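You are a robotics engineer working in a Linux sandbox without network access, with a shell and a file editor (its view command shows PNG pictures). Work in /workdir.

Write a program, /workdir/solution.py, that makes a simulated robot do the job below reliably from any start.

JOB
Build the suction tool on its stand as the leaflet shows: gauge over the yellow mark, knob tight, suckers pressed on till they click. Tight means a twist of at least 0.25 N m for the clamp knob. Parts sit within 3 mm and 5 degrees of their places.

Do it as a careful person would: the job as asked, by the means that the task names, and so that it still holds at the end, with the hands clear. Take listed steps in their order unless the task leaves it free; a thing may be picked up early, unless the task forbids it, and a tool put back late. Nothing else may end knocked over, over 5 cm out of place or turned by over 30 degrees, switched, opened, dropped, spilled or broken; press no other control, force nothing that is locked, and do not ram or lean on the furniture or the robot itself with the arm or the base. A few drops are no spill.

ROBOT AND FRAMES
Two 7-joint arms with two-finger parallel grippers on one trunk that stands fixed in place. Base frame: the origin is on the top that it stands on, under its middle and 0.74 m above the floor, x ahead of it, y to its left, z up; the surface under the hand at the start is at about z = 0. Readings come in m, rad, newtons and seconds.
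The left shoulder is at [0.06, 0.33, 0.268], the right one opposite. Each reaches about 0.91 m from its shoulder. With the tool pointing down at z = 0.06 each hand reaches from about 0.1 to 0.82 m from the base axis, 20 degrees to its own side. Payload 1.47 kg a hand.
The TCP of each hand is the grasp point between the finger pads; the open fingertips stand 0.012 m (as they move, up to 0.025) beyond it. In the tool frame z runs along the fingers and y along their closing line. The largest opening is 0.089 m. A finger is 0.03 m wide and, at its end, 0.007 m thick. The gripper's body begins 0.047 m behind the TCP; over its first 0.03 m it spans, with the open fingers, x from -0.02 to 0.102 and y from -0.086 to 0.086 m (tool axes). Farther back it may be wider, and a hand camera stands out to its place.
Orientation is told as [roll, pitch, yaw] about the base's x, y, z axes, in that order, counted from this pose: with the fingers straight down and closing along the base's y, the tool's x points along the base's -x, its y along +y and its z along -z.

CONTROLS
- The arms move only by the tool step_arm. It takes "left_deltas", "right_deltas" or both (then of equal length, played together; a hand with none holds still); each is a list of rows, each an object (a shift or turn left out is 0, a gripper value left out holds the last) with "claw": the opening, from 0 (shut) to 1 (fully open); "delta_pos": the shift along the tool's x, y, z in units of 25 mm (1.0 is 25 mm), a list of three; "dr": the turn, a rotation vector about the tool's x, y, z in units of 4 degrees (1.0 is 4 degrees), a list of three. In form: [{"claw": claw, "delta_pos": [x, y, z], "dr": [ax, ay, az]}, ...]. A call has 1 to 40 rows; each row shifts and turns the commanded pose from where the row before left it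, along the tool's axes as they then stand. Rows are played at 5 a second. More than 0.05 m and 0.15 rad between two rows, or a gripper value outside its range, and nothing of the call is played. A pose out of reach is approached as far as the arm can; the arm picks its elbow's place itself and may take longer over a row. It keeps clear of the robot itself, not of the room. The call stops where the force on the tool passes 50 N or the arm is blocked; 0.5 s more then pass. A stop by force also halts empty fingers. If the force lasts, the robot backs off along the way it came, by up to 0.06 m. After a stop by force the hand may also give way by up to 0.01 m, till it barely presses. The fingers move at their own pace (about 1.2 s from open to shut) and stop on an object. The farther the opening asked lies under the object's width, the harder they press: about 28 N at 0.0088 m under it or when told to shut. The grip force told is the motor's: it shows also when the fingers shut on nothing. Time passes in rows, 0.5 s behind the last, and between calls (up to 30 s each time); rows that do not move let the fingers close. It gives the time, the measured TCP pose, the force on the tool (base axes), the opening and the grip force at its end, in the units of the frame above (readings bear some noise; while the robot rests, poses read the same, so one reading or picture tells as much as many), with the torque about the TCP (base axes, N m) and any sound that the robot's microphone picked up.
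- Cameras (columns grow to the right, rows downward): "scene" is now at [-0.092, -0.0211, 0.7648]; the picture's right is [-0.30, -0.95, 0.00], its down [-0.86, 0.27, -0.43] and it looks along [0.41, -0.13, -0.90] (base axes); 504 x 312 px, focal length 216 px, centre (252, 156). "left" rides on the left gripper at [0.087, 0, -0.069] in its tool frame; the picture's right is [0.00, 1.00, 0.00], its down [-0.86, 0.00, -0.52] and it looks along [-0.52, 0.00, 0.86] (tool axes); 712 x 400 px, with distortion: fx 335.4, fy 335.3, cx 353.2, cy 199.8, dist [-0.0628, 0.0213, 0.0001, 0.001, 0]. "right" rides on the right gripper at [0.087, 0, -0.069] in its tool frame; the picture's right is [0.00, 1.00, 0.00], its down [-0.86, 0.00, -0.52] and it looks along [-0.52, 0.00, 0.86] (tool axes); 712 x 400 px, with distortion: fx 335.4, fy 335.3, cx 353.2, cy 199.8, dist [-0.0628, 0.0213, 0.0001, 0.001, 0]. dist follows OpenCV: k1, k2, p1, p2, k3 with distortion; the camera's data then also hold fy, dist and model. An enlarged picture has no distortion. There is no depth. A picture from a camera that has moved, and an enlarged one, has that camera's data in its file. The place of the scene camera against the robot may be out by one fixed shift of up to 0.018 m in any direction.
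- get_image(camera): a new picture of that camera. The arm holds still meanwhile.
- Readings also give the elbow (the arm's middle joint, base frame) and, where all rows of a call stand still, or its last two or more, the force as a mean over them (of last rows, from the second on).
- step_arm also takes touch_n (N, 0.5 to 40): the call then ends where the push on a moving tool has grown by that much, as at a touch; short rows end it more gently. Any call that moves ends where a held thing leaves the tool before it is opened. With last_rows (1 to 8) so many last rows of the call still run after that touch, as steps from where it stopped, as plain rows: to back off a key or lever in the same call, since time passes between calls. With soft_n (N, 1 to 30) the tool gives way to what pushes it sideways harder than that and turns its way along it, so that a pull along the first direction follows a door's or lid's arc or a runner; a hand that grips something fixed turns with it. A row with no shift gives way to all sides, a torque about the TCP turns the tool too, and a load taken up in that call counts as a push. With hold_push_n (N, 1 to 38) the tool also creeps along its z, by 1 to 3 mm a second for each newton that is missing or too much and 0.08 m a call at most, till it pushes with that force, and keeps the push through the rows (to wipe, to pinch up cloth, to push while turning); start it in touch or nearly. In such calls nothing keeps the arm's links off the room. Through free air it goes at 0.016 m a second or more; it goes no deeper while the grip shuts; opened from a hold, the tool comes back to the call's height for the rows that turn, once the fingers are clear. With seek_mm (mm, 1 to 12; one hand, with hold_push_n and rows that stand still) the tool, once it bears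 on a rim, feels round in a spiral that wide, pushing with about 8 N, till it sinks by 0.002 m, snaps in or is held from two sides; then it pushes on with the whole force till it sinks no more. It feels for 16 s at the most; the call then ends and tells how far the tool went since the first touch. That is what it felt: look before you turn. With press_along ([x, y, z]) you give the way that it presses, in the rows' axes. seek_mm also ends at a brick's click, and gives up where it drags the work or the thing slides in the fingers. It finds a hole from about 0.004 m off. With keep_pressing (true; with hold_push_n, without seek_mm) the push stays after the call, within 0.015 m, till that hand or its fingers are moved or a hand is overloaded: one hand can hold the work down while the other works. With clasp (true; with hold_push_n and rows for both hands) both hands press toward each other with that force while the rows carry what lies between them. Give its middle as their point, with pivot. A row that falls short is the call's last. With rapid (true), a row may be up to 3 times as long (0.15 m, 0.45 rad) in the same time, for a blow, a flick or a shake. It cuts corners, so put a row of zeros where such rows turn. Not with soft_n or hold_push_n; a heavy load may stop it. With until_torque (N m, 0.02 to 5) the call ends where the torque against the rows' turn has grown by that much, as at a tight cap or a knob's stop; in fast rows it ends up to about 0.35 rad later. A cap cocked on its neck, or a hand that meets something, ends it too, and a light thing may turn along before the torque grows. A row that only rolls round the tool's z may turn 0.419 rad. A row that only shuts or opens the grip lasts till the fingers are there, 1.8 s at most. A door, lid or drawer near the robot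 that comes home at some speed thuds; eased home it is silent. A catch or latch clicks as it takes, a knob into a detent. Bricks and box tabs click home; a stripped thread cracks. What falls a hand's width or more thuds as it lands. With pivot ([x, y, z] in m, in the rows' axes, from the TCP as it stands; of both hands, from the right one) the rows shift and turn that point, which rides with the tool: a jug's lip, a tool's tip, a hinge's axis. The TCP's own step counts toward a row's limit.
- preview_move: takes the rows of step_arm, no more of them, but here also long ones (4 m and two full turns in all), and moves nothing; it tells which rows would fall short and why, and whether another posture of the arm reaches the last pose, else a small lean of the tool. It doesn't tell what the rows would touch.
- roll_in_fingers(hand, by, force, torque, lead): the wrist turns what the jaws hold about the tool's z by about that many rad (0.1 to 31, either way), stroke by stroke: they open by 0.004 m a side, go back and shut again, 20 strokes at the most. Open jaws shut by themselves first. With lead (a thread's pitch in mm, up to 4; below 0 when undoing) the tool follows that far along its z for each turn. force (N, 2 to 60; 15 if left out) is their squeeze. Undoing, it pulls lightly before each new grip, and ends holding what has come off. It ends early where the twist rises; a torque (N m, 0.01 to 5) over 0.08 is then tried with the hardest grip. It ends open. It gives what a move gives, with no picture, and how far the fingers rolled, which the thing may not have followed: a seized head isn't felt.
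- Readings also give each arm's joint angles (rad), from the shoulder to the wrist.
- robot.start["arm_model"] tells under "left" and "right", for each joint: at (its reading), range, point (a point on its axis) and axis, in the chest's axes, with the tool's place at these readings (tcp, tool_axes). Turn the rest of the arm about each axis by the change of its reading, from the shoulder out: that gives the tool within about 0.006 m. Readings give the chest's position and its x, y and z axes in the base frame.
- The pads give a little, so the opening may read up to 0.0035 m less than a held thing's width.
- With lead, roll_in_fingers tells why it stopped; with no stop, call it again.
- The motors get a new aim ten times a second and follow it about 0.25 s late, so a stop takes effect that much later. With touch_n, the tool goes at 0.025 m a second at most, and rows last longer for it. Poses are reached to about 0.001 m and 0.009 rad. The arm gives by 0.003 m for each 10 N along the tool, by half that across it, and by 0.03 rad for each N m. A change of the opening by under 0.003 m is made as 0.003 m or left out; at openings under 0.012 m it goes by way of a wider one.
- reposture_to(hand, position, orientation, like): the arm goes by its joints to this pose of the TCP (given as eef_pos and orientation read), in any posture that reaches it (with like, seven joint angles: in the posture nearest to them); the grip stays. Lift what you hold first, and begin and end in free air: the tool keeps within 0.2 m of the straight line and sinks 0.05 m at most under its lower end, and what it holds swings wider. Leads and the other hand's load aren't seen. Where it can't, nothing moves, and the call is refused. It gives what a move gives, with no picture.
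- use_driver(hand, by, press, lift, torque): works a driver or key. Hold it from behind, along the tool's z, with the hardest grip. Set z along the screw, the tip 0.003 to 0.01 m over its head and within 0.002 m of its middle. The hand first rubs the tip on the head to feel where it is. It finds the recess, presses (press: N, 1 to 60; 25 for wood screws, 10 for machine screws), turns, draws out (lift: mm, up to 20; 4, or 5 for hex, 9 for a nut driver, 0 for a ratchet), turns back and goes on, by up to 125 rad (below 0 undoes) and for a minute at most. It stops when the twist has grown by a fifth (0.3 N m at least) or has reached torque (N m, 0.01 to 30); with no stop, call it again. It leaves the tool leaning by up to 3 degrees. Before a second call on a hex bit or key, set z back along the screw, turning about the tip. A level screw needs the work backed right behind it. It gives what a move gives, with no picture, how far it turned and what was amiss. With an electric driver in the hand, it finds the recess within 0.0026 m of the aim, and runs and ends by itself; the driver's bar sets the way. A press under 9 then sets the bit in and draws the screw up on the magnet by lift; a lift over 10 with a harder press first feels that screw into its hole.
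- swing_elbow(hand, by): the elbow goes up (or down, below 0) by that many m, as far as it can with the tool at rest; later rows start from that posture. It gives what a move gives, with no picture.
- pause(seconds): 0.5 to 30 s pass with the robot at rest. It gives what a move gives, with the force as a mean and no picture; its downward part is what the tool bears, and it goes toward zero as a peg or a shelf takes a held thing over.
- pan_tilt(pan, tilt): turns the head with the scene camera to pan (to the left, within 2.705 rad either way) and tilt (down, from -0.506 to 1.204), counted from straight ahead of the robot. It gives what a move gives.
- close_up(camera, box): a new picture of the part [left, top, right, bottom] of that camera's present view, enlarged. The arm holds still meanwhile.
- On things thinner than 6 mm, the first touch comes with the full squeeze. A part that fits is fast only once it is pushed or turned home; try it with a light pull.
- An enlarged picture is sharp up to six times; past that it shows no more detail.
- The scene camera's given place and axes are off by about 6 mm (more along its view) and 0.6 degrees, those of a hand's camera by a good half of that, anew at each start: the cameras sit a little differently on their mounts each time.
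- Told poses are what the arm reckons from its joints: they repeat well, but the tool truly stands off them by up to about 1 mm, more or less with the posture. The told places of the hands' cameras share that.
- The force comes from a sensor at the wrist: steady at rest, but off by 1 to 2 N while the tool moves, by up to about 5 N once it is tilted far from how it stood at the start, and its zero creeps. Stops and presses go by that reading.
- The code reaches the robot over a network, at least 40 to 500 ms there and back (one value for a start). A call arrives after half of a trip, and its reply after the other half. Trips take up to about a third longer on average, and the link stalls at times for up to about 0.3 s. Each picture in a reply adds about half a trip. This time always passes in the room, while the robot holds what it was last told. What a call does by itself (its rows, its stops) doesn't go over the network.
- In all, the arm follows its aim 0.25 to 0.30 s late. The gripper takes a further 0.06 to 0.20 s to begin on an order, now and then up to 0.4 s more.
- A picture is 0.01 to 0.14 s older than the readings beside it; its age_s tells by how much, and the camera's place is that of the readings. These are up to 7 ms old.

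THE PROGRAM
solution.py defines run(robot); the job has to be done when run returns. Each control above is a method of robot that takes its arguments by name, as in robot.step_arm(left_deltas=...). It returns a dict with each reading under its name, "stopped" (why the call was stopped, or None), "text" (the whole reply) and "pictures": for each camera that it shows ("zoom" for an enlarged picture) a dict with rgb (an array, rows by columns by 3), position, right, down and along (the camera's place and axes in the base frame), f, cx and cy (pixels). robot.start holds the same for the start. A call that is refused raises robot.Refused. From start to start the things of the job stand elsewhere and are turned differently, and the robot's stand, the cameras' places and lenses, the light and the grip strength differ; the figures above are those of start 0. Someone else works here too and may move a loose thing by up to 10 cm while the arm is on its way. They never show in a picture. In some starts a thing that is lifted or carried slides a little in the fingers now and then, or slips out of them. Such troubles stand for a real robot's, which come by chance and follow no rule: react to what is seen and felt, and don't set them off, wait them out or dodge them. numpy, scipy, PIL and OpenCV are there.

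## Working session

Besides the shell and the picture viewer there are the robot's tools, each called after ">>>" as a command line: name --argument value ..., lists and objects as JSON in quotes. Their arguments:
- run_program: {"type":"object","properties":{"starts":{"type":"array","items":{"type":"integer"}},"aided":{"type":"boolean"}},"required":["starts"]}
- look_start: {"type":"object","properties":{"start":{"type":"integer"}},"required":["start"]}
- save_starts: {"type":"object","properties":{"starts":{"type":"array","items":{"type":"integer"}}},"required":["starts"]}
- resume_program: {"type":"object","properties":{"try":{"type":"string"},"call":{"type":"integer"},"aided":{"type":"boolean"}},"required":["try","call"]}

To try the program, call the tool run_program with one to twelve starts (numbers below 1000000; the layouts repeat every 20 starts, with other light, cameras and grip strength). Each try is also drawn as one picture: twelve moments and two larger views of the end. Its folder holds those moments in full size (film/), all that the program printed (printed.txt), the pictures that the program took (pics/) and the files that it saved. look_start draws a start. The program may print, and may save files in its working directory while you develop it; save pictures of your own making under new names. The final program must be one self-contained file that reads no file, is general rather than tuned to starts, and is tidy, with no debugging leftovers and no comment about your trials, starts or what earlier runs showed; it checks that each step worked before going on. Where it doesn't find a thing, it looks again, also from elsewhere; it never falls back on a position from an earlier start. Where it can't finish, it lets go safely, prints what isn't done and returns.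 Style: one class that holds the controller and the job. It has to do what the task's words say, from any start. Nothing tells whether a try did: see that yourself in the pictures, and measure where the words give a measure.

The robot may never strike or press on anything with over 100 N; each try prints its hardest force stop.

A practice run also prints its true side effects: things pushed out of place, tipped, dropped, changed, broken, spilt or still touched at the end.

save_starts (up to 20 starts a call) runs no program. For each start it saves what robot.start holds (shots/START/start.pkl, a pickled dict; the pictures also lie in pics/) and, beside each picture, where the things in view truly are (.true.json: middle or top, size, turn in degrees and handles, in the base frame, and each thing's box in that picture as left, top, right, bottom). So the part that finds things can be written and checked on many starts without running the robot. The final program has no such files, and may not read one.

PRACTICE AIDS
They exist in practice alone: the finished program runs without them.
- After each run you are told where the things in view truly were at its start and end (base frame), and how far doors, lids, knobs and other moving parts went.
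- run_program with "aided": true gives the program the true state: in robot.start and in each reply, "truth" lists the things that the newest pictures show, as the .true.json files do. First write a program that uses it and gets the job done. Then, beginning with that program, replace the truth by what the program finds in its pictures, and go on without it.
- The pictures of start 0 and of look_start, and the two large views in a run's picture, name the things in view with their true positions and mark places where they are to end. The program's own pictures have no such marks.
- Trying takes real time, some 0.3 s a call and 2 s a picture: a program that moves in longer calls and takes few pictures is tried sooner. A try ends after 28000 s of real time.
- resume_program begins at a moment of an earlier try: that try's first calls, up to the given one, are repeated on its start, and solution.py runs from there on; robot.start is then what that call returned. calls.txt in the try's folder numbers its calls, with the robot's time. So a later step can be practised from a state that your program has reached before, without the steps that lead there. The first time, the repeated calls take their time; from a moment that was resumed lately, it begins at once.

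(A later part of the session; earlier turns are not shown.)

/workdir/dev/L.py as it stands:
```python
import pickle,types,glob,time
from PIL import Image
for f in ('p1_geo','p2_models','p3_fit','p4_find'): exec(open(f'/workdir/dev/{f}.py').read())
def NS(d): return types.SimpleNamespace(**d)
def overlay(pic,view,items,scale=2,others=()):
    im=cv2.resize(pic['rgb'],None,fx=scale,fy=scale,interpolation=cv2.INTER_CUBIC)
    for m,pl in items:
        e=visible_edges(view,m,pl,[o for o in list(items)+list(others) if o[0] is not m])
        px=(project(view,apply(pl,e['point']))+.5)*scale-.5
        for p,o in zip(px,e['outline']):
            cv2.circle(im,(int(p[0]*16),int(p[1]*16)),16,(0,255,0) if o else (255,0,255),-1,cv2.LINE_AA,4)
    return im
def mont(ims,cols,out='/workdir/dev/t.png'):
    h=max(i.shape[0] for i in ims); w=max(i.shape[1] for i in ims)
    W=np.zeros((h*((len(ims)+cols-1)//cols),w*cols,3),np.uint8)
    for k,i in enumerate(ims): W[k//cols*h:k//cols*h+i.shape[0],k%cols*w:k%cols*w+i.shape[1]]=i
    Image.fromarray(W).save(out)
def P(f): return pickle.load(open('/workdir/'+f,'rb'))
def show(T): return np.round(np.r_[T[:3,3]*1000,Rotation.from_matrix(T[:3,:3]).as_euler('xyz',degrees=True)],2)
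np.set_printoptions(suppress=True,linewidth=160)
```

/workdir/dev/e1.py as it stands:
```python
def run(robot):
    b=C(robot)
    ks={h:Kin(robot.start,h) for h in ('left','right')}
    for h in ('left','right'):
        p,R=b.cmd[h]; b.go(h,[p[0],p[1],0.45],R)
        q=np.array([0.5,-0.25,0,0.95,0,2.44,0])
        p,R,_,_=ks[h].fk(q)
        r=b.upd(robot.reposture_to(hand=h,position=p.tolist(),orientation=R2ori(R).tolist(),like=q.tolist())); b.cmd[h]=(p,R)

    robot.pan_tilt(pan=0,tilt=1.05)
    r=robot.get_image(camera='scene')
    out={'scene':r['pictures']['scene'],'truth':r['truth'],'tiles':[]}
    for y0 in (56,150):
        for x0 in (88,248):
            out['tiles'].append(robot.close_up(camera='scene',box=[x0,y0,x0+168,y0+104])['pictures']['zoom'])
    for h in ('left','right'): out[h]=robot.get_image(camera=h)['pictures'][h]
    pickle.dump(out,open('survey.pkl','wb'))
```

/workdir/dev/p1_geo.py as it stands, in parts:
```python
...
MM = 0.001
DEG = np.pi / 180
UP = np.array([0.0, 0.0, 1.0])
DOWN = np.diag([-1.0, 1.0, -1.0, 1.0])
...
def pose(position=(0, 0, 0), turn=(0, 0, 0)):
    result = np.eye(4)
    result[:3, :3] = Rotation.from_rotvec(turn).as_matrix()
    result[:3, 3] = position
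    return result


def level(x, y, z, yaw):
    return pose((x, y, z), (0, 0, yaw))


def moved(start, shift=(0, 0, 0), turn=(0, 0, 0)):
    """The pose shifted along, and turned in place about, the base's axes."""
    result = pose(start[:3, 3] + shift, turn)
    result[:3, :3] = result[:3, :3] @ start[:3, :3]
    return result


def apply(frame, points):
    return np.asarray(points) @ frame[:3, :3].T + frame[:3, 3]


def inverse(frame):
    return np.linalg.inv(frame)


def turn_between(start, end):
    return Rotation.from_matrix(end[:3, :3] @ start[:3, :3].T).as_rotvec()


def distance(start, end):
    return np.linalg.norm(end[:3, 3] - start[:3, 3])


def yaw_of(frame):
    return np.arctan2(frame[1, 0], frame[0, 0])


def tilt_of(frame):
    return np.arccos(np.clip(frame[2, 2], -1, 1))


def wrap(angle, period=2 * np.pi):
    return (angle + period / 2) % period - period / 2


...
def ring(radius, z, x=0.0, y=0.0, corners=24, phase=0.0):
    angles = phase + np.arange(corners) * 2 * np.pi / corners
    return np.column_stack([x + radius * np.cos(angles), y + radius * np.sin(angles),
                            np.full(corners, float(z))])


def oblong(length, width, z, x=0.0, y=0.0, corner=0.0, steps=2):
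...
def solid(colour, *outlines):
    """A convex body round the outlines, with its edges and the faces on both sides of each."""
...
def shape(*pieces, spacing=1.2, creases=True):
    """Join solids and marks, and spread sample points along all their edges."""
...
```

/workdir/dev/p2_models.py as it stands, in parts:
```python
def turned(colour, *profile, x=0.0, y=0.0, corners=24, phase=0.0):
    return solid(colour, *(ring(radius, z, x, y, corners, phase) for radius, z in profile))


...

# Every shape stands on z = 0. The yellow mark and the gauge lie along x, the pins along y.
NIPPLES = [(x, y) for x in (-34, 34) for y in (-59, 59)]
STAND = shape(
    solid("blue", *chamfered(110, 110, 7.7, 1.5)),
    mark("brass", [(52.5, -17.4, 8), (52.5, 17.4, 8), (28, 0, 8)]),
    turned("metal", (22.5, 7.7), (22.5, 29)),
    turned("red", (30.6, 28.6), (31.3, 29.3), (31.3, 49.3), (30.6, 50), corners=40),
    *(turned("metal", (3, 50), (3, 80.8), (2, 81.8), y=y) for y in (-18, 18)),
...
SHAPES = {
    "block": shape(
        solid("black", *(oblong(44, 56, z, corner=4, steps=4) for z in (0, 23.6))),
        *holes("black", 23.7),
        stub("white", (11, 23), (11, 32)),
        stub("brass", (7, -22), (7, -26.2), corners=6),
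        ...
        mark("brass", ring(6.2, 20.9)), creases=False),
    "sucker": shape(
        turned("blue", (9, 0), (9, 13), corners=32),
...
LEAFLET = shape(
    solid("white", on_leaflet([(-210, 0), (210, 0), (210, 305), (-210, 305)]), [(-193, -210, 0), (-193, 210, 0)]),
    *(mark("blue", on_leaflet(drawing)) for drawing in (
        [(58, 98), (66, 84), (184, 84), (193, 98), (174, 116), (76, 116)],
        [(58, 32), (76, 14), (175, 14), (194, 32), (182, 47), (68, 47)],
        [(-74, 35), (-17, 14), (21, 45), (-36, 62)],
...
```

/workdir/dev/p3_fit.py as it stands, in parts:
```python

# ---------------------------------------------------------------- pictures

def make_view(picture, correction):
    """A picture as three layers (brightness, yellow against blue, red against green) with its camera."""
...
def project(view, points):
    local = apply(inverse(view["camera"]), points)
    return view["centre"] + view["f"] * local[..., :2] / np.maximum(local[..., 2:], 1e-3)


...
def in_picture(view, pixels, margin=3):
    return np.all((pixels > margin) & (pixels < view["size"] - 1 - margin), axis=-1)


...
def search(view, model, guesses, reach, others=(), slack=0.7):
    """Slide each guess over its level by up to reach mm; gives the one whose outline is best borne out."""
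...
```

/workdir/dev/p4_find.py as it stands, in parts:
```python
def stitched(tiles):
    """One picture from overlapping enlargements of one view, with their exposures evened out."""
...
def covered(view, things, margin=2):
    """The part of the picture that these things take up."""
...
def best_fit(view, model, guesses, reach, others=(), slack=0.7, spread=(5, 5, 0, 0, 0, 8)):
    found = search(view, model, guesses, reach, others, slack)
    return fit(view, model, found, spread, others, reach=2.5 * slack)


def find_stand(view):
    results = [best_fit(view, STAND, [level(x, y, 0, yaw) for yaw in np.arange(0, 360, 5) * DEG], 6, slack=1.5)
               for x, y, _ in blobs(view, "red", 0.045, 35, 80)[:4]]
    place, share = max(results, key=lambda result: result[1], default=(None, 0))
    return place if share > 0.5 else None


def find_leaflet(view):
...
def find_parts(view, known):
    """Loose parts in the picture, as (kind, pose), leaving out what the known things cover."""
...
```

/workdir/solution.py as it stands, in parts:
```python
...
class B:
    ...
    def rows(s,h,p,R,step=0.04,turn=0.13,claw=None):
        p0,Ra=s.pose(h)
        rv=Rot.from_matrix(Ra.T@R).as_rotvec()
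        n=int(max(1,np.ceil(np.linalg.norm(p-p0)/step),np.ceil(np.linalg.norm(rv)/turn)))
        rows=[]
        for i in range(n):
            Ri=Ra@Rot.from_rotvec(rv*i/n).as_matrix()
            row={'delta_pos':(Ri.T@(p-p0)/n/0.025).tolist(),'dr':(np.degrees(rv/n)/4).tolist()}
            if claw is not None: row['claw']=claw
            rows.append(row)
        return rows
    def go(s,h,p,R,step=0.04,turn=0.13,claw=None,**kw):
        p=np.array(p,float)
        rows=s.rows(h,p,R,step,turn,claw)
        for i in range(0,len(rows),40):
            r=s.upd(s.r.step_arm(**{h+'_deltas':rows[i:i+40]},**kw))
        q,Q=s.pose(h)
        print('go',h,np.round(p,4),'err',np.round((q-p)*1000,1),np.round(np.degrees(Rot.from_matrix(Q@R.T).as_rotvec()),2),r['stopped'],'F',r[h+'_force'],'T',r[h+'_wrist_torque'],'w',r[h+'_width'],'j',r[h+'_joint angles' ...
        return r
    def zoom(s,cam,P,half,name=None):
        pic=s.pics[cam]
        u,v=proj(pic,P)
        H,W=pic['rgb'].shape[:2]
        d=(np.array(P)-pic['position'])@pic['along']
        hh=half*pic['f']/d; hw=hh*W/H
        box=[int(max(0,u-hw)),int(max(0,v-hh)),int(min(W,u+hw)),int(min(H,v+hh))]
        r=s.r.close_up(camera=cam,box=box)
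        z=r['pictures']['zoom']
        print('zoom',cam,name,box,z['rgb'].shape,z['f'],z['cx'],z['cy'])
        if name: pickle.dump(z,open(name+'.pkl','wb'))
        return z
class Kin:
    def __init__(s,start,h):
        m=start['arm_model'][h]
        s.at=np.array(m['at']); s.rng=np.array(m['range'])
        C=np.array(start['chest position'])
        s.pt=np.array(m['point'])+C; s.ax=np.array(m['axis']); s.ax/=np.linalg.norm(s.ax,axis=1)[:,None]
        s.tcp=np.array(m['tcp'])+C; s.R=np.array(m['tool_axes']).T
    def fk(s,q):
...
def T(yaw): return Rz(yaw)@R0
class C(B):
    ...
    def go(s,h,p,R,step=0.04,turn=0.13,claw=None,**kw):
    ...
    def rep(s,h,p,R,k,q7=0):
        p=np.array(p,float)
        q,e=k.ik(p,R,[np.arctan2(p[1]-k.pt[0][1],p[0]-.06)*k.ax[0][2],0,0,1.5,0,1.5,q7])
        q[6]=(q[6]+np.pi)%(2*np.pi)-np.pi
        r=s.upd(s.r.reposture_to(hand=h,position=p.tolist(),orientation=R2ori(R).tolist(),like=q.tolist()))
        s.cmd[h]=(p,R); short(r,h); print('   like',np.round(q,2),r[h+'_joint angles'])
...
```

```bash
cd /workdir; python3 - <<'E'
s=open('dev/p2_models.py').read()
i=s.index('    "sucker": shape(')
j=s.index('}\n',i)
s=s[:i]+'    "sucker": sucker(),\n'+s[j:]
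s=s.replace('''# Every shape stands''','''def sucker(squash=1.0):
    profiles = ([(9, 0), (9, 13)], [(9, 10.6), (13.55, 13.6), (9, 16.6)],
                [(9, 16.8), (14.1, 19.8), (9, 22.8)], [(9, 23), (15, 28.4)])
    return shape(*(solid("blue", *(ring(radius, z, corners=32) * (1, squash, 1) for radius, z in profile))
                   for profile in profiles))


# Every shape stands''')
s+='''

# The robot's fixed parts, and an arm as it stands parked (the left one; the right is its mirror image).
POSTS = shape(turned("metal", (55, 0), (55, 800), corners=12),
              *(turned("metal", (72, 0), (72, 330), x=60, y=y, corners=12) for y in (-330, 330)), spacing=100)
PARKED = {hand: shape(solid("metal", ring(80, 330, 60, side * 330), ring(110, 600, 30, side * 345)),
                      turned("metal", (150, 595), (150, 900), x=270, y=side * 215, corners=12), spacing=100)
          for hand, side in (("left", 1), ("right", -1))}


def fingertip(opening):
    """How far the fingertips stand beyond the TCP: the fingers swing on links of 55 mm."""
    return np.sqrt(0.055 ** 2 - (opening / 2 - 0.0089) ** 2) - 0.030


def finger_outlines(opening, side):
    """Sections through one finger, from its tip back to the gripper's body (tool frame, mm)."""
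    inner, tip = opening / 2 / MM, fingertip(opening) / MM
    return [oblong(30, thickness, z, y=side * (inner + thickness / 2))
            for thickness, z in ((7, tip), (12, tip - 20), (24, tip - 40), (41, -47))]


def fingers(opening):
    sections = [finger_outlines(opening, side) for side in (-1, 1)]
    return shape(*(solid("black", *pair) for finger in sections for pair in zip(finger, finger[1:])), spacing=100)


def gripper_points(opening):
    """Points all over the outside of the gripper, its camera and the wrist (tool frame)."""
    def between(near, far, across, along):
        u, v, w = np.meshgrid(*(np.linspace(0, 1, count) for count in (*across, along)), indexing="ij")
        skin = ((u % 1 == 0) | (v % 1 == 0) | (w == 0))
        u, v, w = (value[skin][:, None] for value in (u, v, w))
        corner = [(1 - w) * near[k] + w * far[k] for k in range(4)]
        return corner[0] + u * (corner[1] - corner[0]) + v * (corner[3] - corner[0])

    points = [between(oblong(122, 172, -47, x=41), oblong(122, 172, -77, x=41), (11, 15), 3),
              between(oblong(148, 140, -78, x=32), oblong(148, 110, -150, x=32), (9, 9), 5),
              *(ring(48, z, corners=12) for z in range(-170, -300, -30))]
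    for side in (-1, 1):
        finger = finger_outlines(opening, side)
        points += [between(near, far, (4, 2), 3) for near, far in zip(finger, finger[1:])]
    return np.vstack(points) * MM


def clearance(points, things, enough=0.03):
    """The least gap between the points and the things, as far as it is under what is enough."""
    gap = enough
    for model, place in things:
        local = apply(inverse(place), points)
        low, high = model["corners"].min(axis=0) - gap, model["corners"].max(axis=0) + gap
        local = local[np.all((local > low) & (local < high), axis=1)]
        for piece in model["solids"] if len(local) else []:
            gap = min(gap, (local @ piece["planes"][:, :3].T + piece["planes"][:, 3]).max(axis=1).min())
    return gap

'''
open('dev/p2_models.py','w').write(s)
E
cat > dev/p5_job.py <<'E'

# ---------------------------------------------------------------- the job

HANDS = ("left", "right")
PARK = np.array([0.5, -0.25, 0.0, 0.95, 0.0, 2.44, 0.0])
HIGH = 0.34         # a TCP this high passes over the leaflet
STUD_TOP = 0.0985
HOVER = 0.008       # a part waits this far over the stud or nipple while it is lined up
TIGHT = 0.42        # N m, safely over what the knob needs
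PITCH = 1.25        # mm, of the stud's thread

# width: across the pads; tips: the fingertips' height over the part's foot; asked: the opening that
# holds it; yaws: the tool's turns against the part that grip it; seat: its foot's height when fitted.
PARTS = {
    "block": {"width": 0.056, "tips": 0.004, "asked": 0.0, "yaws": np.arange(2) * np.pi, "seat": 0.050},
    "frame": {"width": 0.040, "tips": 0.0015, "asked": 0.0, "yaws": (np.arange(2) + 0.5) * np.pi, "seat": 0.074},
    "knob": {"width": 0.040, "tips": 0.006, "asked": 0.0, "yaws": (np.arange(14) + 0.5) * np.pi / 7, "seat": 0.084},
    "sucker": {"width": 0.030, "tips": 0.010, "asked": 0.024, "yaws": np.arange(24) * np.pi / 12, "seat": 0.088},
}


def glide(start, end, step=0.03, turn=0.12, rotation=None):
    """Poses on the straight way from start to end, a row apart."""
    rotation = turn_between(start, end) if rotation is None else rotation
    count = int(max(1, np.ceil(distance(start, end) / step), np.ceil(np.linalg.norm(rotation) / turn)))
    return [moved(start, (end - start)[:3, 3] * k / count, rotation * k / count) for k in range(1, count + 1)]


def at_height(frame, z):
    return moved(frame, (0, 0, z - frame[2, 3]))


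class Builder:
    """Drives both arms and builds the suction tool. A step that goes wrong raises RuntimeError."""

    def __init__(self, robot):
        self.robot = robot
        self.state = dict(robot.start)
        self.sounds = []
        self.chest = pose(self.state["chest position"])
        self.chest[:3, :3] = np.transpose(self.state["chest axes"])
        self.arms = {hand: {key: np.array(value) for key, value in robot.start["arm_model"][hand].items()}
                     for hand in HANDS}
        self.lenses = dict(robot.start["pictures"])
        self.mounts = {hand: inverse(self.tool(hand)) @ make_view(self.lenses[hand], np.eye(4))["told"]
                       for hand in HANDS}
        self.corrections = {camera: np.eye(4) for camera in (*HANDS, "scene")}
        self.parked = set()
        self.stand = None
        self.stand_for = {}     # the stand's pose as each arm reckons it
        self.leaflet = None
        self.loose = []         # (kind, pose) of the parts that lie about
        self.fitted = []        # (kind, pose) of the parts on the stand

    # ------------------------------------------------------------ readings and plain moves

    def call(self, control, **arguments):
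        try:
            reply = getattr(self.robot, control)(**arguments)
        except self.robot.Refused as refusal:
            raise RuntimeError(f"{control} was refused: {refusal}") from refusal
        self.state.update(reply)
        self.sounds += [line for line in reply["text"].splitlines() if line.startswith("heard")]
        return reply

    def tool(self, hand):
        turn = Rotation.from_euler("xyz", self.state[f"{hand}_orientation"]).as_rotvec()
        return pose(self.state[f"{hand}_eef_pos"], turn) @ DOWN

    def opening(self, hand):
        return self.state[f"{hand}_width"]

    def joints(self, hand):
        return np.array(self.state[f"{hand}_joint angles"])

    def rows(self, hand, poses):
        steps = [inverse(a) @ b for a, b in zip([self.tool(hand), *poses], poses)]
        return [{"delta_pos": (step[:3, 3] / 0.025).tolist(),
                 "dr": (turn_between(np.eye(4), step) / (4 * DEG)).tolist()} for step in steps]

    def play(self, hand, rows, **options):
        """Gives why the rows were stopped, or None. A part that leaves the fingers is an error."""
        self.parked.discard(hand)
        for first in range(0, len(rows), 40):
            stopped = self.call("step_arm", **{f"{hand}_deltas": rows[first:first + 40]}, **options)["stopped"]
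            if stopped and "left the tool" in stopped:
                raise RuntimeError("the part slipped out of the fingers")
            if stopped:
                return stopped
        return None

    def follow(self, hand, poses):
        stopped = self.play(hand, self.rows(hand, poses))
        if stopped or distance(self.tool(hand), poses[-1]) > 0.015:
            raise RuntimeError(f"the {hand} arm fell short: {stopped or 'out of reach'}")

    def move(self, hand, goal, step=0.02):
        self.follow(hand, glide(self.tool(hand), goal, step, 0.08))

    def settle(self, hand, goal):
        """Move to the pose, and take up what the joints' friction leaves over."""
        for _ in range(3):
            self.move(hand, goal, 0.01)
            if np.hypot(*(self.tool(hand) - goal)[:2, 3]) < 0.35 * MM:
                break

    def feel(self, hand, goal, force, step=0.002, **options):
        """Move until the push has grown by the force; tells whether it did."""
        poses = glide(self.tool(hand), goal, step)
        return self.play(hand, self.rows(hand, poses), touch_n=force, **options) is not None

    def grip(self, hand, opening):
        self.call("step_arm", **{f"{hand}_deltas": [{"claw": min(1.0, opening / 0.0887)}, {}, {}]})

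    def reposture(self, hand, goal, like):
        self.call("reposture_to", hand=hand, position=goal[:3, 3].tolist(), like=like.tolist(),
                  orientation=Rotation.from_matrix((goal @ DOWN)[:3, :3]).as_euler("xyz").tolist())

    # ------------------------------------------------------------ the arm's model

    def forward(self, hand, joints):
        """The tool's pose, and each joint's point and axis."""
        arm, frame, points, axes = self.arms[hand], self.chest, [], []
        for point, axis, angle in zip(arm["point"], arm["axis"], joints - arm["at"]):
            points.append(apply(frame, point))
            axes.append(frame[:3, :3] @ axis)
            link = np.eye(4)
            link[:3, :3] = cv2.Rodrigues(axis * angle)[0]
            link[:3, 3] = point - link[:3, :3] @ point
            frame = frame @ link
        end = np.eye(4)
        end[:3] = np.column_stack([*arm["tool_axes"], arm["tcp"]])
        return frame @ end, np.array(points), np.array(axes)

    def solve(self, hand, goal, joints, rounds=8):
        """Joint angles near the given ones that reach the pose, or None."""
        low, high = self.arms[hand]["range"].T
        for _ in range(rounds):
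            tool, points, axes = self.forward(hand, joints)
            error = np.r_[(goal - tool)[:3, 3], 0.3 * turn_between(tool, goal)]
            if np.abs(error).max() < 0.5 * MM:
                return joints
            slope = np.vstack([np.cross(axes, tool[:3, 3] - points).T, 0.3 * axes.T])
            for _ in range(2):
                step = slope.T @ np.linalg.solve(slope @ slope.T + 1e-4 * np.eye(6), error)
                slope[:, ((joints >= high) & (step > 0)) | ((joints <= low) & (step < 0))] = 0
            joints = np.clip(joints + step * min(1, 0.4 / np.abs(step).max()), low, high)
        return None

    def bearing(self, hand, goal):
        """The pose's distance and direction from the shoulder, and the wrist's turn from mid range."""
        x, y, _ = goal[:3, 3] - apply(self.chest, self.arms[hand]["point"][0])
        return np.hypot(x, y), np.arctan2(y, x), wrap(np.arctan2(-goal[0, 1], goal[1, 1]) + np.pi - np.arctan2(y, x))

    def posture(self, hand, goal):
        """The plain elbow-up posture for a pose, or None."""
        _, direction, wrist = self.bearing(hand, goal)
        first, last = np.sign(self.arms[hand]["axis"][[0, 6], 2])
        return self.solve(hand, goal, np.array([first * direction, 0, 0, 1.9, 0, 1.25, last * wrist]), 40)

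    def strain(self, hand, goal):
        """How awkward a pose is for an arm: 0 in the middle of its range."""
        reach, _, wrist = self.bearing(hand, goal)
        return max(0, 0.27 - reach) * 30 + max(0, reach - 0.55) * 15 + max(0, abs(wrist) - 2.2) * 1.5

    # ------------------------------------------------------------ keeping clear of things

    def things(self, loose=True):
        parts = [*self.fitted, *(self.loose if loose else [])]
        known = [(STAND, self.stand), (LEAFLET, self.leaflet), *((SHAPES[kind], place) for kind, place in parts)]
        return [(model, place) for model, place in known if place is not None]

    def room(self, hand, poses, points):
        """The least gap that these points of the tool keep to anything, over the poses."""
        other = HANDS[hand == "left"]
        return clearance(np.vstack([apply(frame, points) for frame in poses]),
                         [*self.things(), (POSTS, np.eye(4)), (PARKED[other], np.eye(4))])

    def track(self, hand, poses, joints):
        """The joint angles after following the poses, or None where the arm can't or would hit something."""
        links = []
        for frame in poses:
            joints = self.solve(hand, frame, joints)
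            if joints is None or abs(joints[2]) > 1.1:
                return None
            points = self.forward(hand, joints)[1]
            links += [np.linspace(points[3], points[4], 8), points[6:]]
        near = [(LEAFLET, self.leaflet)] * (self.leaflet is not None) + [(PARKED[HANDS[hand == "left"]], np.eye(4))]
        return joints if clearance(np.vstack(links), near, 0.07) > 0.06 else None

    def route(self, hand, start, end, joints, points, heights):
        """A clear way (up or down, across, up or down), as its poses and the last joint angles; or None."""
        vias = [[]] + [[(0.32, y)] for y in (0.0, -0.2, 0.2)]
        if self.leaflet is not None:
            vias += [[apply(self.leaflet, (0.16, y, 0))[:2]] for y in (-0.32, 0.32)]
        short = turn_between(start, end)
        rotations = [short] + [short * (1 - 2 * np.pi / np.linalg.norm(short))] * bool(abs(short[2]) > 0.5)
        for via, height, rotation in itertools.product(vias, heights, rotations):
            stops = np.array([start[:2, 3], *via, end[:2, 3]])
            lengths = np.r_[0, np.cumsum(np.linalg.norm(np.diff(stops, axis=0), axis=1) + 1e-6)]
            count = int(max(lengths[-1] / 0.025, np.linalg.norm(rotation) / 0.09) * 1.25) + 2
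            shares = np.cumsum(np.minimum(np.minimum(np.arange(1, count + 1), np.arange(count, 0, -1)), count / 5))
            across = [moved(start, (*(np.interp(share * lengths[-1], lengths, axis) - axis[0] for axis in stops.T),
                                    height - start[2, 3]), rotation * share) for share in shares / shares[-1]]
            ends = glide(start, at_height(start, height), 0.02), glide(across[-1], end, 0.02)
            if self.room(hand, across, points) > 0.012 and self.room(hand, [*ends[0], *ends[1]], points) > 0.001:
                poses = [*ends[0], *across, *ends[1]]
                final = self.track(hand, poses, joints)
                if final is not None:
                    return poses, final
        return None

    def staging(self, hand, like):
        """Where an arm comes down to from its parked pose, with the wrist turned as for a given pose."""
        shoulder = apply(self.chest, self.arms[hand]["point"][0])
        direction = -0.5 * np.sign(shoulder[1])
        wrist = np.clip(self.bearing(hand, like)[2], -2.8, 2.8)
        return level(*shoulder[:2], HIGH, direction) @ level(0.28, 0, 0, wrist + np.pi) @ DOWN

    def way_to(self, hand, goal, from_park):
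        start = self.staging(hand, goal) if from_park else self.tool(hand)
        joints = self.posture(hand, start) if from_park else self.joints(hand)
        low, high = sorted((start[2, 3], goal[2, 3]))
        heights = [high, *(z for z in (0.24, 0.17, low, HIGH) if z >= low and z != high)]
        return self.route(hand, start, goal, joints, gripper_points(0.0887), heights)

    def travel(self, hand, goal):
        """Take the empty hand to a pose, with the other arm parked."""
        self.park(HANDS[hand == "left"])
        way = None if hand in self.parked else self.way_to(hand, goal, False)
        if way is None:
            if self.way_to(hand, goal, True) is None:
                raise RuntimeError("there is no clear way for the hand")
            self.park(hand)
            start = self.staging(hand, goal)
            self.parked.discard(hand)
            self.reposture(hand, start, self.posture(hand, start))
            way = self.way_to(hand, goal, False)
        if way is None:
            raise RuntimeError("there is no clear way for the hand")
        self.follow(hand, way[0])

    def park(self, hand):
        """Put the arm up over its shoulder, out of the scene camera's view and the other arm's way."""
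        if hand in self.parked:
            return
        start = self.tool(hand)
        way = self.stand is not None and self.way_to(hand, self.staging(hand, start), False)
        self.play(hand, self.rows(hand, way[0] if way else glide(start, at_height(start, 0.45))))
        self.reposture(hand, self.forward(hand, PARK)[0], PARK)
        self.grip(hand, 0.0887)
        self.parked.add(hand)

    # ------------------------------------------------------------ looking

    def look(self, hand, point, radius):
        """An enlarged view from the hand's camera that takes in this much round a point."""
        lens = self.lenses[hand]
        size = np.array(lens["rgb"].shape[1::-1])
        local = apply(inverse(self.tool(hand) @ self.mounts[hand] @ self.corrections[hand]), point)
        half = size / 2 * np.clip(2 * radius * lens["f"] / local[2] / size[1], 0.2, 1)
        middle = np.clip((lens["cx"], lens["cy"]) + lens["f"] * local[:2] / local[2], half, size - half)
        reply = self.call("close_up", camera=hand, box=np.r_[middle - half, middle + half].round().astype(int).tolist())
        return make_view(reply["pictures"]["zoom"], self.corrections[hand])

    def own_fingers(self, hand):
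        return fingers(self.opening(hand)), self.tool(hand)

    def overview(self, pan=0.0, tilt=1.05):
        for hand in HANDS:
            self.park(hand)
        self.call("pan_tilt", pan=pan, tilt=tilt)
        tiles = [self.call("close_up", camera="scene", box=[left, top, left + 168, top + 104])["pictures"]["zoom"]
                 for top in (56, 150) for left in (88, 248)]
        return make_view(stitched(tiles), self.corrections["scene"])

    def find_workplace(self):
        """Find the stand and the leaflet, and true up all three cameras on the stand."""
        for pan, tilt in ((0, 1.05), (0, 0.85), (0.6, 1.0), (-0.6, 1.0)):
            view = self.overview(pan, tilt)
            self.stand, self.leaflet = find_stand(view), find_leaflet(view)
            if self.stand is not None and self.leaflet is not None:
                break
        else:
            raise RuntimeError("the stand and its leaflet were not found")
        seen = self.stand
        for hand in sorted(HANDS, key=lambda hand: self.bearing(hand, seen)[0]):
            self.calibrate(hand)
        if not self.stand_for:
            raise RuntimeError("neither hand could measure the stand")
        shift = pose((self.stand - seen)[:3, 3])
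        self.corrections["scene"] = inverse(view["told"]) @ shift @ view["told"]
        self.leaflet = shift @ self.leaflet

    def calibrate(self, hand):
        """Look at the stand from several sides, and solve for its pose and the camera's true seat."""
        reach, direction, _ = self.bearing(hand, self.stand)
        marks, seen = np.array([(x, y, z) for x in (-1, 1) for y in (-1, 1) for z in (0, 1.5)]) * 0.04, []
        for wrist, height in zip(np.array([-150, -90, -30, 30, 90, 150]) * DEG, itertools.cycle((0.17, 0.145))):
            spot = level(*self.stand[:2, 3], height, direction) @ pose((min(0, 0.64 - reach), 0, 0))
            try:
                self.travel(hand, spot @ level(0, 0, 0, wrist + np.pi) @ DOWN)
            except RuntimeError:
                continue
            view = self.look(hand, apply(self.stand, (0, 0, 0.04)), 0.1)
            guesses = [moved(self.stand, turn=turn * DEG * UP) for turn in (-3, 0, 3)]
            place, share = best_fit(view, STAND, guesses, 30, [self.own_fingers(hand)], 1.2, (5, 5, 8, 1, 1, 3))
            if share > 0.5:
                seen.append((view["told"], apply(inverse(view["told"]) @ place, marks)))
        if len(seen) < 3:
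            return

        def misfit(values):
            stand = apply(level(*values[6:8], 0, values[8]), marks)
            gaps = [apply(told @ pose(values[:3], values[3:6]), points) - stand for told, points in seen]
            return np.r_[np.ravel(gaps) / (0.7 * MM), values[:3] / (5 * MM), values[3:6] / (0.4 * DEG)]

        values = least_squares(misfit, [0] * 6 + [*self.stand[:2, 3], yaw_of(self.stand)], loss="soft_l1").x
        self.corrections[hand] = pose(values[:3], values[3:6])
        self.stand_for[hand] = level(*values[6:8], 0, values[8])
        self.stand = next(iter(self.stand_for.values()))

    def note_parts(self, view, hiding=()):
        """Bring the list of loose parts up to date; what the view can't show stays on it."""
        known = [*self.things(loose=False), *hiding]
        found, hidden = find_parts(view, known), covered(view, known)
        for kind, place in self.loose:
            pixels = project(view, apply(place, SHAPES[kind]["corners"]))
            shown = in_picture(view, pixels).all() and not hidden[tuple(pixels.astype(int).T[::-1])].any()
            again = [at for other, at in found if other == kind and (kind != "sucker" or distance(at, place) < 0.025)]
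            if not shown and not again:
                found.append((kind, place))
        self.loose = found

    def search_for(self, kind):
        """Survey the bench, from further places as long as no such part shows."""
        for pan, tilt in ((0, 1.05), (0.6, 1.1), (-0.6, 1.1)):
            self.note_parts(self.overview(pan, tilt))
            if any(other == kind for other, _ in self.loose):
                return
        raise RuntimeError(f"no loose {kind} was found")

    # ------------------------------------------------------------ picking a part up

    def seats(self, hand, kind):
        """Where a part of this kind may go."""
        stand = self.stand_for[hand]
        if kind != "sucker":
            return [stand @ level(0, 0, PARTS[kind]["seat"], yaw) for yaw in ((0, np.pi) if kind == "frame" else (0,))]
        frame = dict(self.fitted)["frame"]
        nipples = [at_height(frame @ level(x * MM, y * MM, 0, 0), PARTS[kind]["seat"]) for x, y in NIPPLES]
        return [seat for seat in nipples
                if all(other != kind or distance(seat, place) > 0.01 for other, place in self.fitted)]

    @staticmethod
    def grasp_on(kind, place, yaw):
        part = PARTS[kind]
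        return place @ level(0, 0, part["tips"] + fingertip(part["width"]), yaw) @ DOWN

    @staticmethod
    def load(kind, held):
        """Points all over the gripper and the part that it holds."""
        return np.vstack([gripper_points(PARTS[kind]["width"]), apply(held, SHAPES[kind]["point"][::12])])

    def way_to_seat(self, hand, kind, start, joints, held, seat):
        hover = at_height(seat, STUD_TOP + HOVER) @ inverse(held)
        heights = [max(start[2, 3], hover[2, 3]) + lift for lift in (0.02, 0.07)] + [HIGH]
        return self.route(hand, start, hover, joints, self.load(kind, held), heights)

    def plan(self, kind):
        """Choose the part, the hand, the grip and the seat that leave the most room; takes the part off the list."""
        part, options = PARTS[kind], []
        open_hand, easing = gripper_points(part["width"] + 0.024), gripper_points(part["width"] + 0.012)
        everything = self.loose
        for hand in self.stand_for:
            drops = []
            self.loose = everything
            for seat, yaw in itertools.product(self.seats(hand, kind), part["yaws"]):
                tool = self.grasp_on(kind, seat, yaw)
                gap = self.room(hand, [tool], easing[easing[:, 2] < 0])
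                if gap > 0.003:
                    drops.append((self.strain(hand, tool) + 0.02 / gap, seat, tool))
            for index, (other, place) in enumerate(everything):
                self.loose = everything[:index] + everything[index + 1:]
                for yaw in part["yaws"] if other == kind else []:
                    grasp = self.grasp_on(kind, place, yaw)
                    gap = self.room(hand, [grasp], open_hand)
                    cost = self.strain(hand, grasp) + 0.03 / max(gap, 1e-4) - 2 / (1 + 20 * distance(place, self.stand))
                    for drop_cost, seat, tool in drops if gap > 0.002 else []:
                        held = inverse(grasp) @ place
                        twist = np.linalg.norm(turn_between(tool @ held, seat))
                        if kind in ("knob", "sucker") or twist < 0.5:
                            swing = abs(self.bearing(hand, grasp)[2] - self.bearing(hand, tool)[2])
                            options.append((cost + drop_cost + 0.15 * swing, hand, index, grasp, tool @ held))
        tried = set()
        for _, hand, index, grasp, seat in sorted(options, key=lambda option: option[0]):
            key = hand, index, round(yaw_of(grasp), 2)
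            if key in tried:
                continue
            tried.add(key)
            place = everything[index][1]
            self.loose = everything[:index] + everything[index + 1:]
            if self.posture(hand, grasp) is None:
                continue
            way = self.way_to(hand, moved(grasp, 0.09 * UP), True)
            joints = way and self.track(hand, glide(way[0][-1], grasp), way[1])
            if joints is not None and self.way_to_seat(hand, kind, grasp, joints, inverse(grasp) @ place, seat):
                return hand, place, grasp, seat
        self.loose = everything
        raise RuntimeError(f"no hand can get at the {kind}")

    def sight(self, hand, kind, place, reach):
        """Measure a loose part that lies within reach mm of where it is expected."""
        model = SHAPES[kind]
        size = np.linalg.norm(np.ptp(model["corners"], axis=0)[:2]) / 2
        view = self.look(hand, apply(place, (0, 0, 0.012)), size + reach * MM)
        turns = [0] if kind == "sucker" else np.arange(-0.5, 0.51, 0.25) * reach * DEG
        found, share = best_fit(view, model, [moved(place, turn=turn * UP) for turn in turns], reach,
                                [*self.things(), self.own_fingers(hand)],
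                                spread=(5, 5, 1, 0.3, 0.3, 0 if kind == "sucker" else 8))
        if share < 0.45:
            raise RuntimeError(f"the {kind} is not where it was seen")
        return level(*found[:2, 3], place[2, 3], yaw_of(found))

    def pick(self, hand, kind, place, grasp):
        """Take the part, following it by sight all the way down; gives its pose in the tool's frame."""
        part, held = PARTS[kind], inverse(grasp) @ place
        self.travel(hand, moved(grasp, 0.09 * UP))
        self.grip(hand, part["width"] + 0.024)
        place = self.sight(hand, kind, place, 20)
        for _ in range(4):
            self.move(hand, moved(place @ inverse(held), 0.035 * UP))
            place, before = self.sight(hand, kind, place, 12), place
            if distance(place, before) < 2 * MM:
                break
        grasp = place @ inverse(held)
        if self.room(hand, [grasp], gripper_points(self.opening(hand))) < 0.001:
            raise RuntimeError(f"the {kind} lies too close to something for this grip")
        self.settle(hand, moved(grasp, 0.03 * UP))
        if self.feel(hand, grasp, 6, 0.004):
            raise RuntimeError(f"the fingers met something on their way down to the {kind}")
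        place = self.sight(hand, kind, place, 6)
        if distance(place @ inverse(held), self.tool(hand)) > 4 * MM:
            raise RuntimeError(f"the {kind} moved away from the fingers")
        self.grip(hand, part["asked"])
        self.check_hold(hand, kind)
        held = moved(held, ((inverse(self.tool(hand)) @ place - held)[:3, 3]) * (1, 0, 1))
        self.move(hand, moved(self.tool(hand), 0.012 * UP), 0.004)
        return held

    def check_hold(self, hand, kind):
        part = PARTS[kind]
        least = part["asked"] - 0.002 if part["asked"] else part["width"] - 0.005
        if not least < self.opening(hand) < part["width"] + 0.004 or self.state[f"{hand}_grasp_force"] < 3:
            raise RuntimeError(f"the fingers don't hold the {kind}")

    # ------------------------------------------------------------ fitting it

    def in_hand(self, hand, kind, held):
        """Measure how the part sits in the fingers; gives that and the part as it now looks."""
        self.check_hold(hand, kind)
        tool, others = self.tool(hand), [self.own_fingers(hand)]
        model = sucker(min(1.0, self.opening(hand) / 0.0295)) if kind == "sucker" else SHAPES[kind]
        place = tool @ held
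        if kind == "sucker":
            place = tool @ moved(DOWN, held[:3, 3], np.cross(-UP, held[:3, 2]))
        view = self.look(hand, apply(place, (0, 0, 0.012)), {"sucker": 0.03, "frame": 0.1}.get(kind, 0.04))
        guesses = [moved(place, -drop * MM * UP, tool[:3, 1] * pitch * DEG + UP * yaw * DEG)
                   for drop in (0, 4, 8) for pitch in (0, -8, 8) for yaw in ((0, -17, 17) if kind == "knob" else (0,))]
        spread = (4, 1, 4, 1, 6, {"knob": 15, "sucker": 0}.get(kind, 1.5))
        results = [fit(view, model, guess, spread, others, 1.5, tool[:3, :3])
                   for guess in (place, search(view, model, guesses, 6, others))]
        place, share = max(results, key=lambda result: result[1])
        if share < 0.3:
            raise RuntimeError(f"the {kind} doesn't sit properly in the fingers")
        return inverse(tool) @ place, (model, place)

    def line_up(self, hand, kind, held, seat):
        """Measure the held part and what it goes on from the same spot; gives its hold and its seat."""
        held, part = self.in_hand(hand, kind, held)
        model, base = (SHAPES["frame"], dict(self.fitted)["frame"]) if kind == "sucker" else (STAND, self.stand_for[hand])
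        others = [thing for thing in self.things() if thing[0] is not model] + [part, self.own_fingers(hand)]
        view = self.look(hand, seat[:3, 3] - 0.02 * UP, 0.06 if kind == "sucker" else 0.1)
        found, share = fit(view, model, base, (0.7, 0.7, 0.7, 0.1, 0.1, 0.3), others, 1.0)
        point = apply(found @ inverse(base), seat[:3, 3]) if share > 0.4 else seat[:3, 3]
        return held, level(*point, yaw_of(part[1] if kind in ("knob", "sucker") else seat))

    def insert(self, hand, kind, held, seat):
        """Lower the part over the stud or nipple until it bears; gives its hold and its seat."""
        slack = {"knob": 0.0105, "sucker": 0.004}.get(kind, 0.002)
        for attempt in range(4):
            self.move(hand, at_height(seat, STUD_TOP + HOVER) @ inverse(held), 0.005)
            held, aim = self.line_up(hand, kind, held, seat)
            self.settle(hand, at_height(aim, STUD_TOP + 0.003) @ inverse(held))
            goal = moved(aim, -0.003 * UP) @ inverse(held)
            self.feel(hand, goal, 5)
            if attempt and (self.tool(hand) @ held - aim)[2, 3] > slack:
                self.play(hand, [{}] * 5, hold_push_n=10, seek_mm=4)
                self.feel(hand, at_height(self.tool(hand), goal[2, 3]), 5)
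            if (self.tool(hand) @ held - aim)[2, 3] < slack:
                return held, aim
            self.move(hand, at_height(self.tool(hand) @ held, STUD_TOP + HOVER) @ inverse(held), 0.005)
        raise RuntimeError(f"the {kind} would not go on")

    def release(self, hand, kind):
        self.grip(hand, PARTS[kind]["width"] + 0.014)
        self.move(hand, at_height(self.tool(hand), 0.16), 0.01)

    def tighten(self, hand, seat):
        """Run the knob down the stud until the twist is reached."""
        self.grip(hand, 0.050)
        self.settle(hand, level(*seat[:2, 3], self.tool(hand)[2, 3], yaw_of(self.tool(hand) @ DOWN)) @ DOWN)
        for _ in range(6):
            stopped = self.call("roll_in_fingers", hand=hand, by=31, force=15, torque=TIGHT, lead=PITCH)["stopped"]
            if stopped and "torque asked" in stopped:
                return
        raise RuntimeError("the knob did not come tight")

    def clicked(self):
        return any("snap" in sound or "click" in sound for sound in self.sounds)

    def press_home(self, hand, seat):
        """Press the sucker until it clicks: in the grip, then with the shut fingertips."""
        self.feel(hand, moved(self.tool(hand), -0.008 * UP), 24, 0.001)
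        self.release(hand, "sucker")
        for force in (32, 40):
            if self.clicked():
                return
            self.grip(hand, 0.0)
            top = level(*seat[:2, 3], seat[2, 3] + 0.029 + fingertip(0.0), yaw_of(self.tool(hand) @ DOWN)) @ DOWN
            self.settle(hand, moved(top, 0.006 * UP))
            self.feel(hand, moved(top, -0.016 * UP), force, 0.001)
            self.move(hand, at_height(top, 0.16), 0.005)
        if not self.clicked():
            raise RuntimeError("a sucker did not click")

    def inspect(self, hand, kind, seat):
        """Measure the part that was let go on its seat; gives its pose."""
        self.grip(hand, 0.0887)
        view = self.look(hand, apply(seat, (0, 0, 0.012)), {"frame": 0.09, "block": 0.05}.get(kind, 0.035))
        turns = np.arange(0, 51, 5) if kind == "knob" else [0]
        guesses = [moved(seat, rise * MM * UP, turn * DEG * UP) for turn in turns for rise in (0, 4, 8)]
        place, share = best_fit(view, SHAPES[kind], guesses, 2, [*self.things(), self.own_fingers(hand)],
                                spread=(1, 1, 3, 1, 1, 0 if kind == "sucker" else 4))
        if share < 0.4 or distance(place, seat) > 2.5 * MM or tilt_of(place) > 4 * DEG:
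            raise RuntimeError(f"the {kind} is not on its seat")
        return level(*place[:2, 3], seat[2, 3], yaw_of(place))

    def fit_part(self, kind):
        self.search_for(kind)
        hand, place, grasp, seat = self.plan(kind)
        held = self.pick(hand, kind, place, grasp)
        way = self.way_to_seat(hand, kind, self.tool(hand), self.joints(hand), held, seat)
        if way is None:
            raise RuntimeError(f"there is no clear way to the {kind}'s seat")
        self.follow(hand, way[0])
        self.sounds.clear()
        held, seat = self.insert(hand, kind, held, seat)
        if kind == "sucker":
            self.press_home(hand, seat)
        else:
            if kind == "knob":
                self.tighten(hand, seat)
            self.release(hand, kind)
        self.fitted.append((kind, self.inspect(hand, kind, seat)))

    def let_go(self):
        for hand in HANDS:
            if hand not in self.parked:
                self.grip(hand, self.opening(hand) + 0.015)
                self.play(hand, self.rows(hand, glide(self.tool(hand), moved(self.tool(hand), 0.05 * UP), 0.01)))
                self.park(hand)

    def build(self):
        steps = ["block", "frame", "knob"] + ["sucker"] * len(NIPPLES)
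        try:
            self.find_workplace()
            setbacks = 0
            while len(self.fitted) < len(steps) and setbacks < 6:
                try:
                    self.fit_part(steps[len(self.fitted)])
                    setbacks = 0
                except RuntimeError as setback:
                    print(f"Setback: {setback}.")
                    setbacks += 1
                    self.let_go()
        except RuntimeError as failure:
            print(f"Giving up: {failure}.")
        self.let_go()
        left = steps[len(self.fitted):]
        print(f"Not fitted: {', '.join(left)}." if left else "The suction tool is built.")


def run(robot):
    Builder(robot).build()
E
cat > dev/p6_dev.py <<'E'

# ======== dev wrapper
import time as _time, pickle as _pk, traceback as _tb
_LOG=open('log.txt','w'); _REC=[]
def _log(*a): print(*a,file=_LOG,flush=True)
def _show(T): return '['+' '.join(f'{x:.1f}' for x in np.r_[T[:3,3]*1000,Rotation.from_matrix(T[:3,:3]).as_euler('xyz',degrees=True)])+']'
def _fmt(x):
    if isinstance(x,np.ndarray) and x.shape==(4,4): return _show(x)
    if isinstance(x,np.ndarray): return str(np.round(x,3).tolist()) if x.size<9 else '..'
    if isinstance(x,(tuple,list)): return '('+','.join(_fmt(y) for y in x[:8])+')'
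    if isinstance(x,dict): return '{}'
    if isinstance(x,float): return f'{x:.4g}'
    return str(x)
_NAMES={id(v):k for k,v in {**SHAPES,'stand':STAND,'leaflet':LEAFLET}.items()}
_fit=fit; _cur={}
def fit(view,model,guess,spread,others=(),*a,**k):
    r=_fit(view,model,guess,spread,others,*a,**k)
    if _cur.get('cam')!='scene' and _cur.get('in')!='note_parts':
        _log(f"      fit {_NAMES.get(id(model),'squashed')} pic{_cur.get('n')} {_show(r[0])} d={np.round((r[0]-guess)[:3,3]*1000,1).tolist()} share {r[1]:.2f}")
        _REC.append(dict(n=_cur.get('n'),where=_cur.get('in'),name=_NAMES.get(id(model),'squashed'),guess=guess,place=r[0],share=r[1],camera=view['camera'],spread=spread,
            others=[(_NAMES.get(id(m)),p) for m,p in others],width=_cur['b'].opening(_cur['cam']),tool=_cur['b'].tool(_cur['cam']),truth=_cur.get('truth')))
    return r
class Dev(Builder):
    n=0
    def call(self,control,**k):
        _cur['b']=self; self.n+=1
        try: r=super().call(control,**k)
        except RuntimeError as e: _log('   REFUSED',e); raise
        if control=='close_up':
            _cur.update(cam=k['camera'],n=self.n,truth=r.get('truth')); self.truth=r.get('truth'); return r
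        h=k.get('hand') or next((x for x in HANDS if x+'_deltas' in k),None)
        if h:
            ex=[l[:160] for l in r['text'].split('\n') if not l.startswith(('left','right','chest','head','time','stopped','truth'))]
            op={a:b for a,b in k.items() if not a.endswith('deltas') and a not in('position','orientation','like','hand')}
            _log(f"   #{self.n} {control[:4]} {h[0]} t={r.get('time')} n={len(k.get(h+'_deltas',[]))} {op or ''} {_show(self.tool(h)@DOWN)} F={r[h+'_force']} T={r[h+'_wrist_torque']} w={r[h+'_width']}/{r[h+'_grasp_force']} q3,7={r[h+'_joint angles'][2]},{r[h+'_joint angles'][6]}",(r['stopped'] or '')[:90],*ex)
        return r
def _wrap(name):
    f=getattr(Builder,name)
    def g(self,*a,**k):
        old=_cur.get('in'); _cur['in']=name; t=_time.process_time()
        if name in ('fit_part','pick','insert','tighten','press_home','calibrate','let_go'): _log('>>',name,_fmt(a[:2]))
        try: r=f(self,*a,**k)
        except RuntimeError as e: _log('!!',name,e); raise
        finally: _cur['in']=old
        extra=''
        if name in('in_hand','sight','inspect') and getattr(self,'truth',None):
            pl=r[1][1] if name=='in_hand' else r
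            c=apply(pl,{'block':(-.003,0,.012),'frame':(0,0,.012),'knob':(0,0,.0105),'sucker':(0,0,.0145)}[a[1]])
            ts=[t_ for t_ in self.truth if a[1] in t_['name']]
            if ts:
                t_=min(ts,key=lambda t_:np.linalg.norm(c-t_['centre'])); extra=f"ERR {np.round((c-t_['centre'])*1000,1).tolist()} tilt {np.degrees(tilt_of(pl)):.1f} true tilt {t_['tilt']}"
        if name=='note_parts': extra=' '.join(f"{k_[:2]}({p[0,3]*1000:.0f},{p[1,3]*1000:.0f},{np.degrees(tilt_of(p)):.0f})" for k_,p in self.loose)
        if name=='calibrate': extra=_fmt((self.corrections[a[0]],self.stand_for.get(a[0])))
        _log('<<',name,_fmt(r) if r is not None else '',extra,f'cpu {_time.process_time()-t:.1f}')
        return r
    setattr(Dev,name,g)
for _n in ('fit_part','pick','insert','tighten','press_home','calibrate','let_go','plan','in_hand','sight','inspect','line_up','note_parts')+tuple(globals().get('_EXTRA',())):
    if hasattr(Builder,_n): _wrap(_n)
def run(robot):
    try: Dev(robot).build()
    except Exception: _log(_tb.format_exc()); raise
    finally: _pk.dump(_REC,open('rec.pkl','wb')); _LOG.close()
E
cat > dev/mk.sh <<'E'
cd /workdir; cat dev/p1_geo.py dev/p2_models.py dev/p3_fit.py dev/p4_find.py dev/p5_job.py > dev/final.py
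if [ "$1" = final ]; then cp dev/final.py solution.py; else cat dev/final.py dev/p6_dev.py > solution.py; fi
python3 -m py_compile solution.py
E
sh dev/mk.sh
cat > dev/tplan.py <<'E'
exec(open('/workdir/dev/L.py').read()); exec(open('/workdir/dev/p5_job.py').read())
lay=P('dev/layouts.pkl')
for i in range(20):
    r=types.SimpleNamespace(start=P(f'shots/{i}/start.pkl')); b=Builder(r); L=lay[i]; sh=pose((*-L['shift'],0))
    b.stand=sh@L['S']; b.leaflet=sh@L['L']; b.loose=[(k,sh@p) for k,p in L['parts']]; b.stand_for={h:b.stand for h in HANDS}; b.parked=set(HANDS)
    out=[]; t=time.time()
    for kind in ['block','frame','knob']+['sucker']*4:
        try: h,pl,g,seat=b.plan(kind)
        except RuntimeError as e: out.append('FAIL '+str([show(p)[:2].round().tolist() for k,p in b.loose if k==kind])); break
        gap=b.room(h,[g],gripper_points(PARTS[kind]['width']+.024)); B=b.bearing(h,g); B2=b.bearing(h,seat@inverse(pl)@g)
        out.append(f'{kind[0]}{h[0]} r{B[0]*100:.0f} g{gap*1000:.0f} w{np.degrees(B[2]):.0f}>{np.degrees(B2[2]):.0f}'); b.fitted.append((kind,seat))
    print(i,' | '.join(out),round(time.time()-t))
E
python3 dev/tplan.py
```

```text
0 bl r47 g11 w-25>56 | fr r54 g30 w-1>50 | kl r38 g30 w-113>-111 | sl r53 g29 w127>123 | sl r59 g18 w-63>-56 | sr r32 g3 w-98>-50 | FAIL [[195.0, -350.0]] 6
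1 bl r41 g12 w-95>-80 | fr r48 g30 w-131>-86 | kr r40 g12 w-101>-112 | sl r50 g27 w-51>-53 | sl r54 g30 w-61>-74 | sr r47 g30 w95>89 | sr r47 g22 w-69>-18 3
2 br r25 g25 w-77>13 | fl r30 g30 w7>15 | kr r27 g30 w85>77 | sl r58 g25 w-66>-63 | sr r36 g8 w-62>-55 | sr r33 g3 w99>25 | FAIL [[317.0, -25.0]] 2
3 FAIL [[177.0, -265.0]] 1
4 bl r34 g30 w83>100 | fr r46 g20 w77>93 | kr r37 g11 w-79>-87 | sl r55 g30 w-19>-23 | sr r43 g30 w-105>-107 | sr r53 g30 w-35>-36 | sr r58 g30 w-75>-19 2
5 bl r41 g30 w25>-81 | fr r41 g30 w-92>-79 | FAIL [[387.0, -202.0]] 0
6 FAIL [[218.0, 314.0]] 0
7 br r35 g30 w137>-14 | fr r60 g28 w-17>-104 | kr r39 g30 w59>51 | sr r37 g26 w-81>-85 | sr r31 g30 w-123>-124 | sl r56 g30 w-94>-95 | FAIL [[319.0, -185.0]] 2
8 br r32 g30 w-78>-28 | fl r45 g24 w32>-34 | kr r25 g30 w-105>-93 | sr r27 g30 w102>102 | sl r56 g30 w-94>-95 | FAIL [[471.0, -257.0], [400.0, -48.0]] 1
9 br r27 g21 w78>11 | FAIL [[116.0, 79.0]] 0
10 bl r52 g22 w-48>-81 | fr r37 g30 w-28>-79 | kr r32 g30 w-121>-105 | sr r48 g30 w-72>-73 | sr r56 g30 w-90>-84 | sr r59 g30 w-7>-12 | FAIL [[403.0, -196.0]] 2
11 FAIL [[211.0, -295.0]] 0
12 bl r50 g30 w-144>-76 | fr r44 g30 w-22>-77 | kr r42 g30 w-114>-103 | sr r31 g30 w-97>-96 | sr r50 g30 w-86>-57 | sr r54 g30 w-18>-10 | FAIL [[451.0, -169.0]] 2
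13 bl r55 g12 w22>104 | fr r40 g24 w-18>-77 | kr r50 g30 w-113>-103 | sr r30 g28 w78>84 | sr r45 g30 w121>123 | sr r42 g19 w-46>-13 | FAIL [[279.0, -120.0]] 2
14 bl r54 g23 w0>-82 | fr r43 g30 w87>101 | kr r42 g30 w-51>-54 | sr r30 g30 w-96>-100 | sr r52 g30 w-57>-58 | sr r33 g30 w12>17 | sr r29 g9 w131>17 2
15 bl r39 g23 w-29>65 | fr r49 g30 w-85>-127 | FAIL [[109.0, -238.0]] 0
16 bl r48 g30 w-17>99 | fr r44 g30 w82>101 | kr r38 g30 w-68>-79 | sr r50 g30 w-84>-84 | sr r46 g15 w-35>-28 | sr r34 g2 w-106>-28 | FAIL [[418.0, -18.0]] 1
17 br r37 g12 w-61>4 | fr r37 g30 w-107>-86 | FAIL [[297.0, -11.0]] 0
18 FAIL [[129.0, -185.0]] 1
19 br r24 g30 w75>20 | fr r36 g30 w88>110 | kr r66 g30 w-109>-122 | sr r52 g30 w-93>-89 | sr r33 g30 w-41>-48 | sr r53 g30 w-0>-4 | sl r58 g30 w-63>-65 2
```

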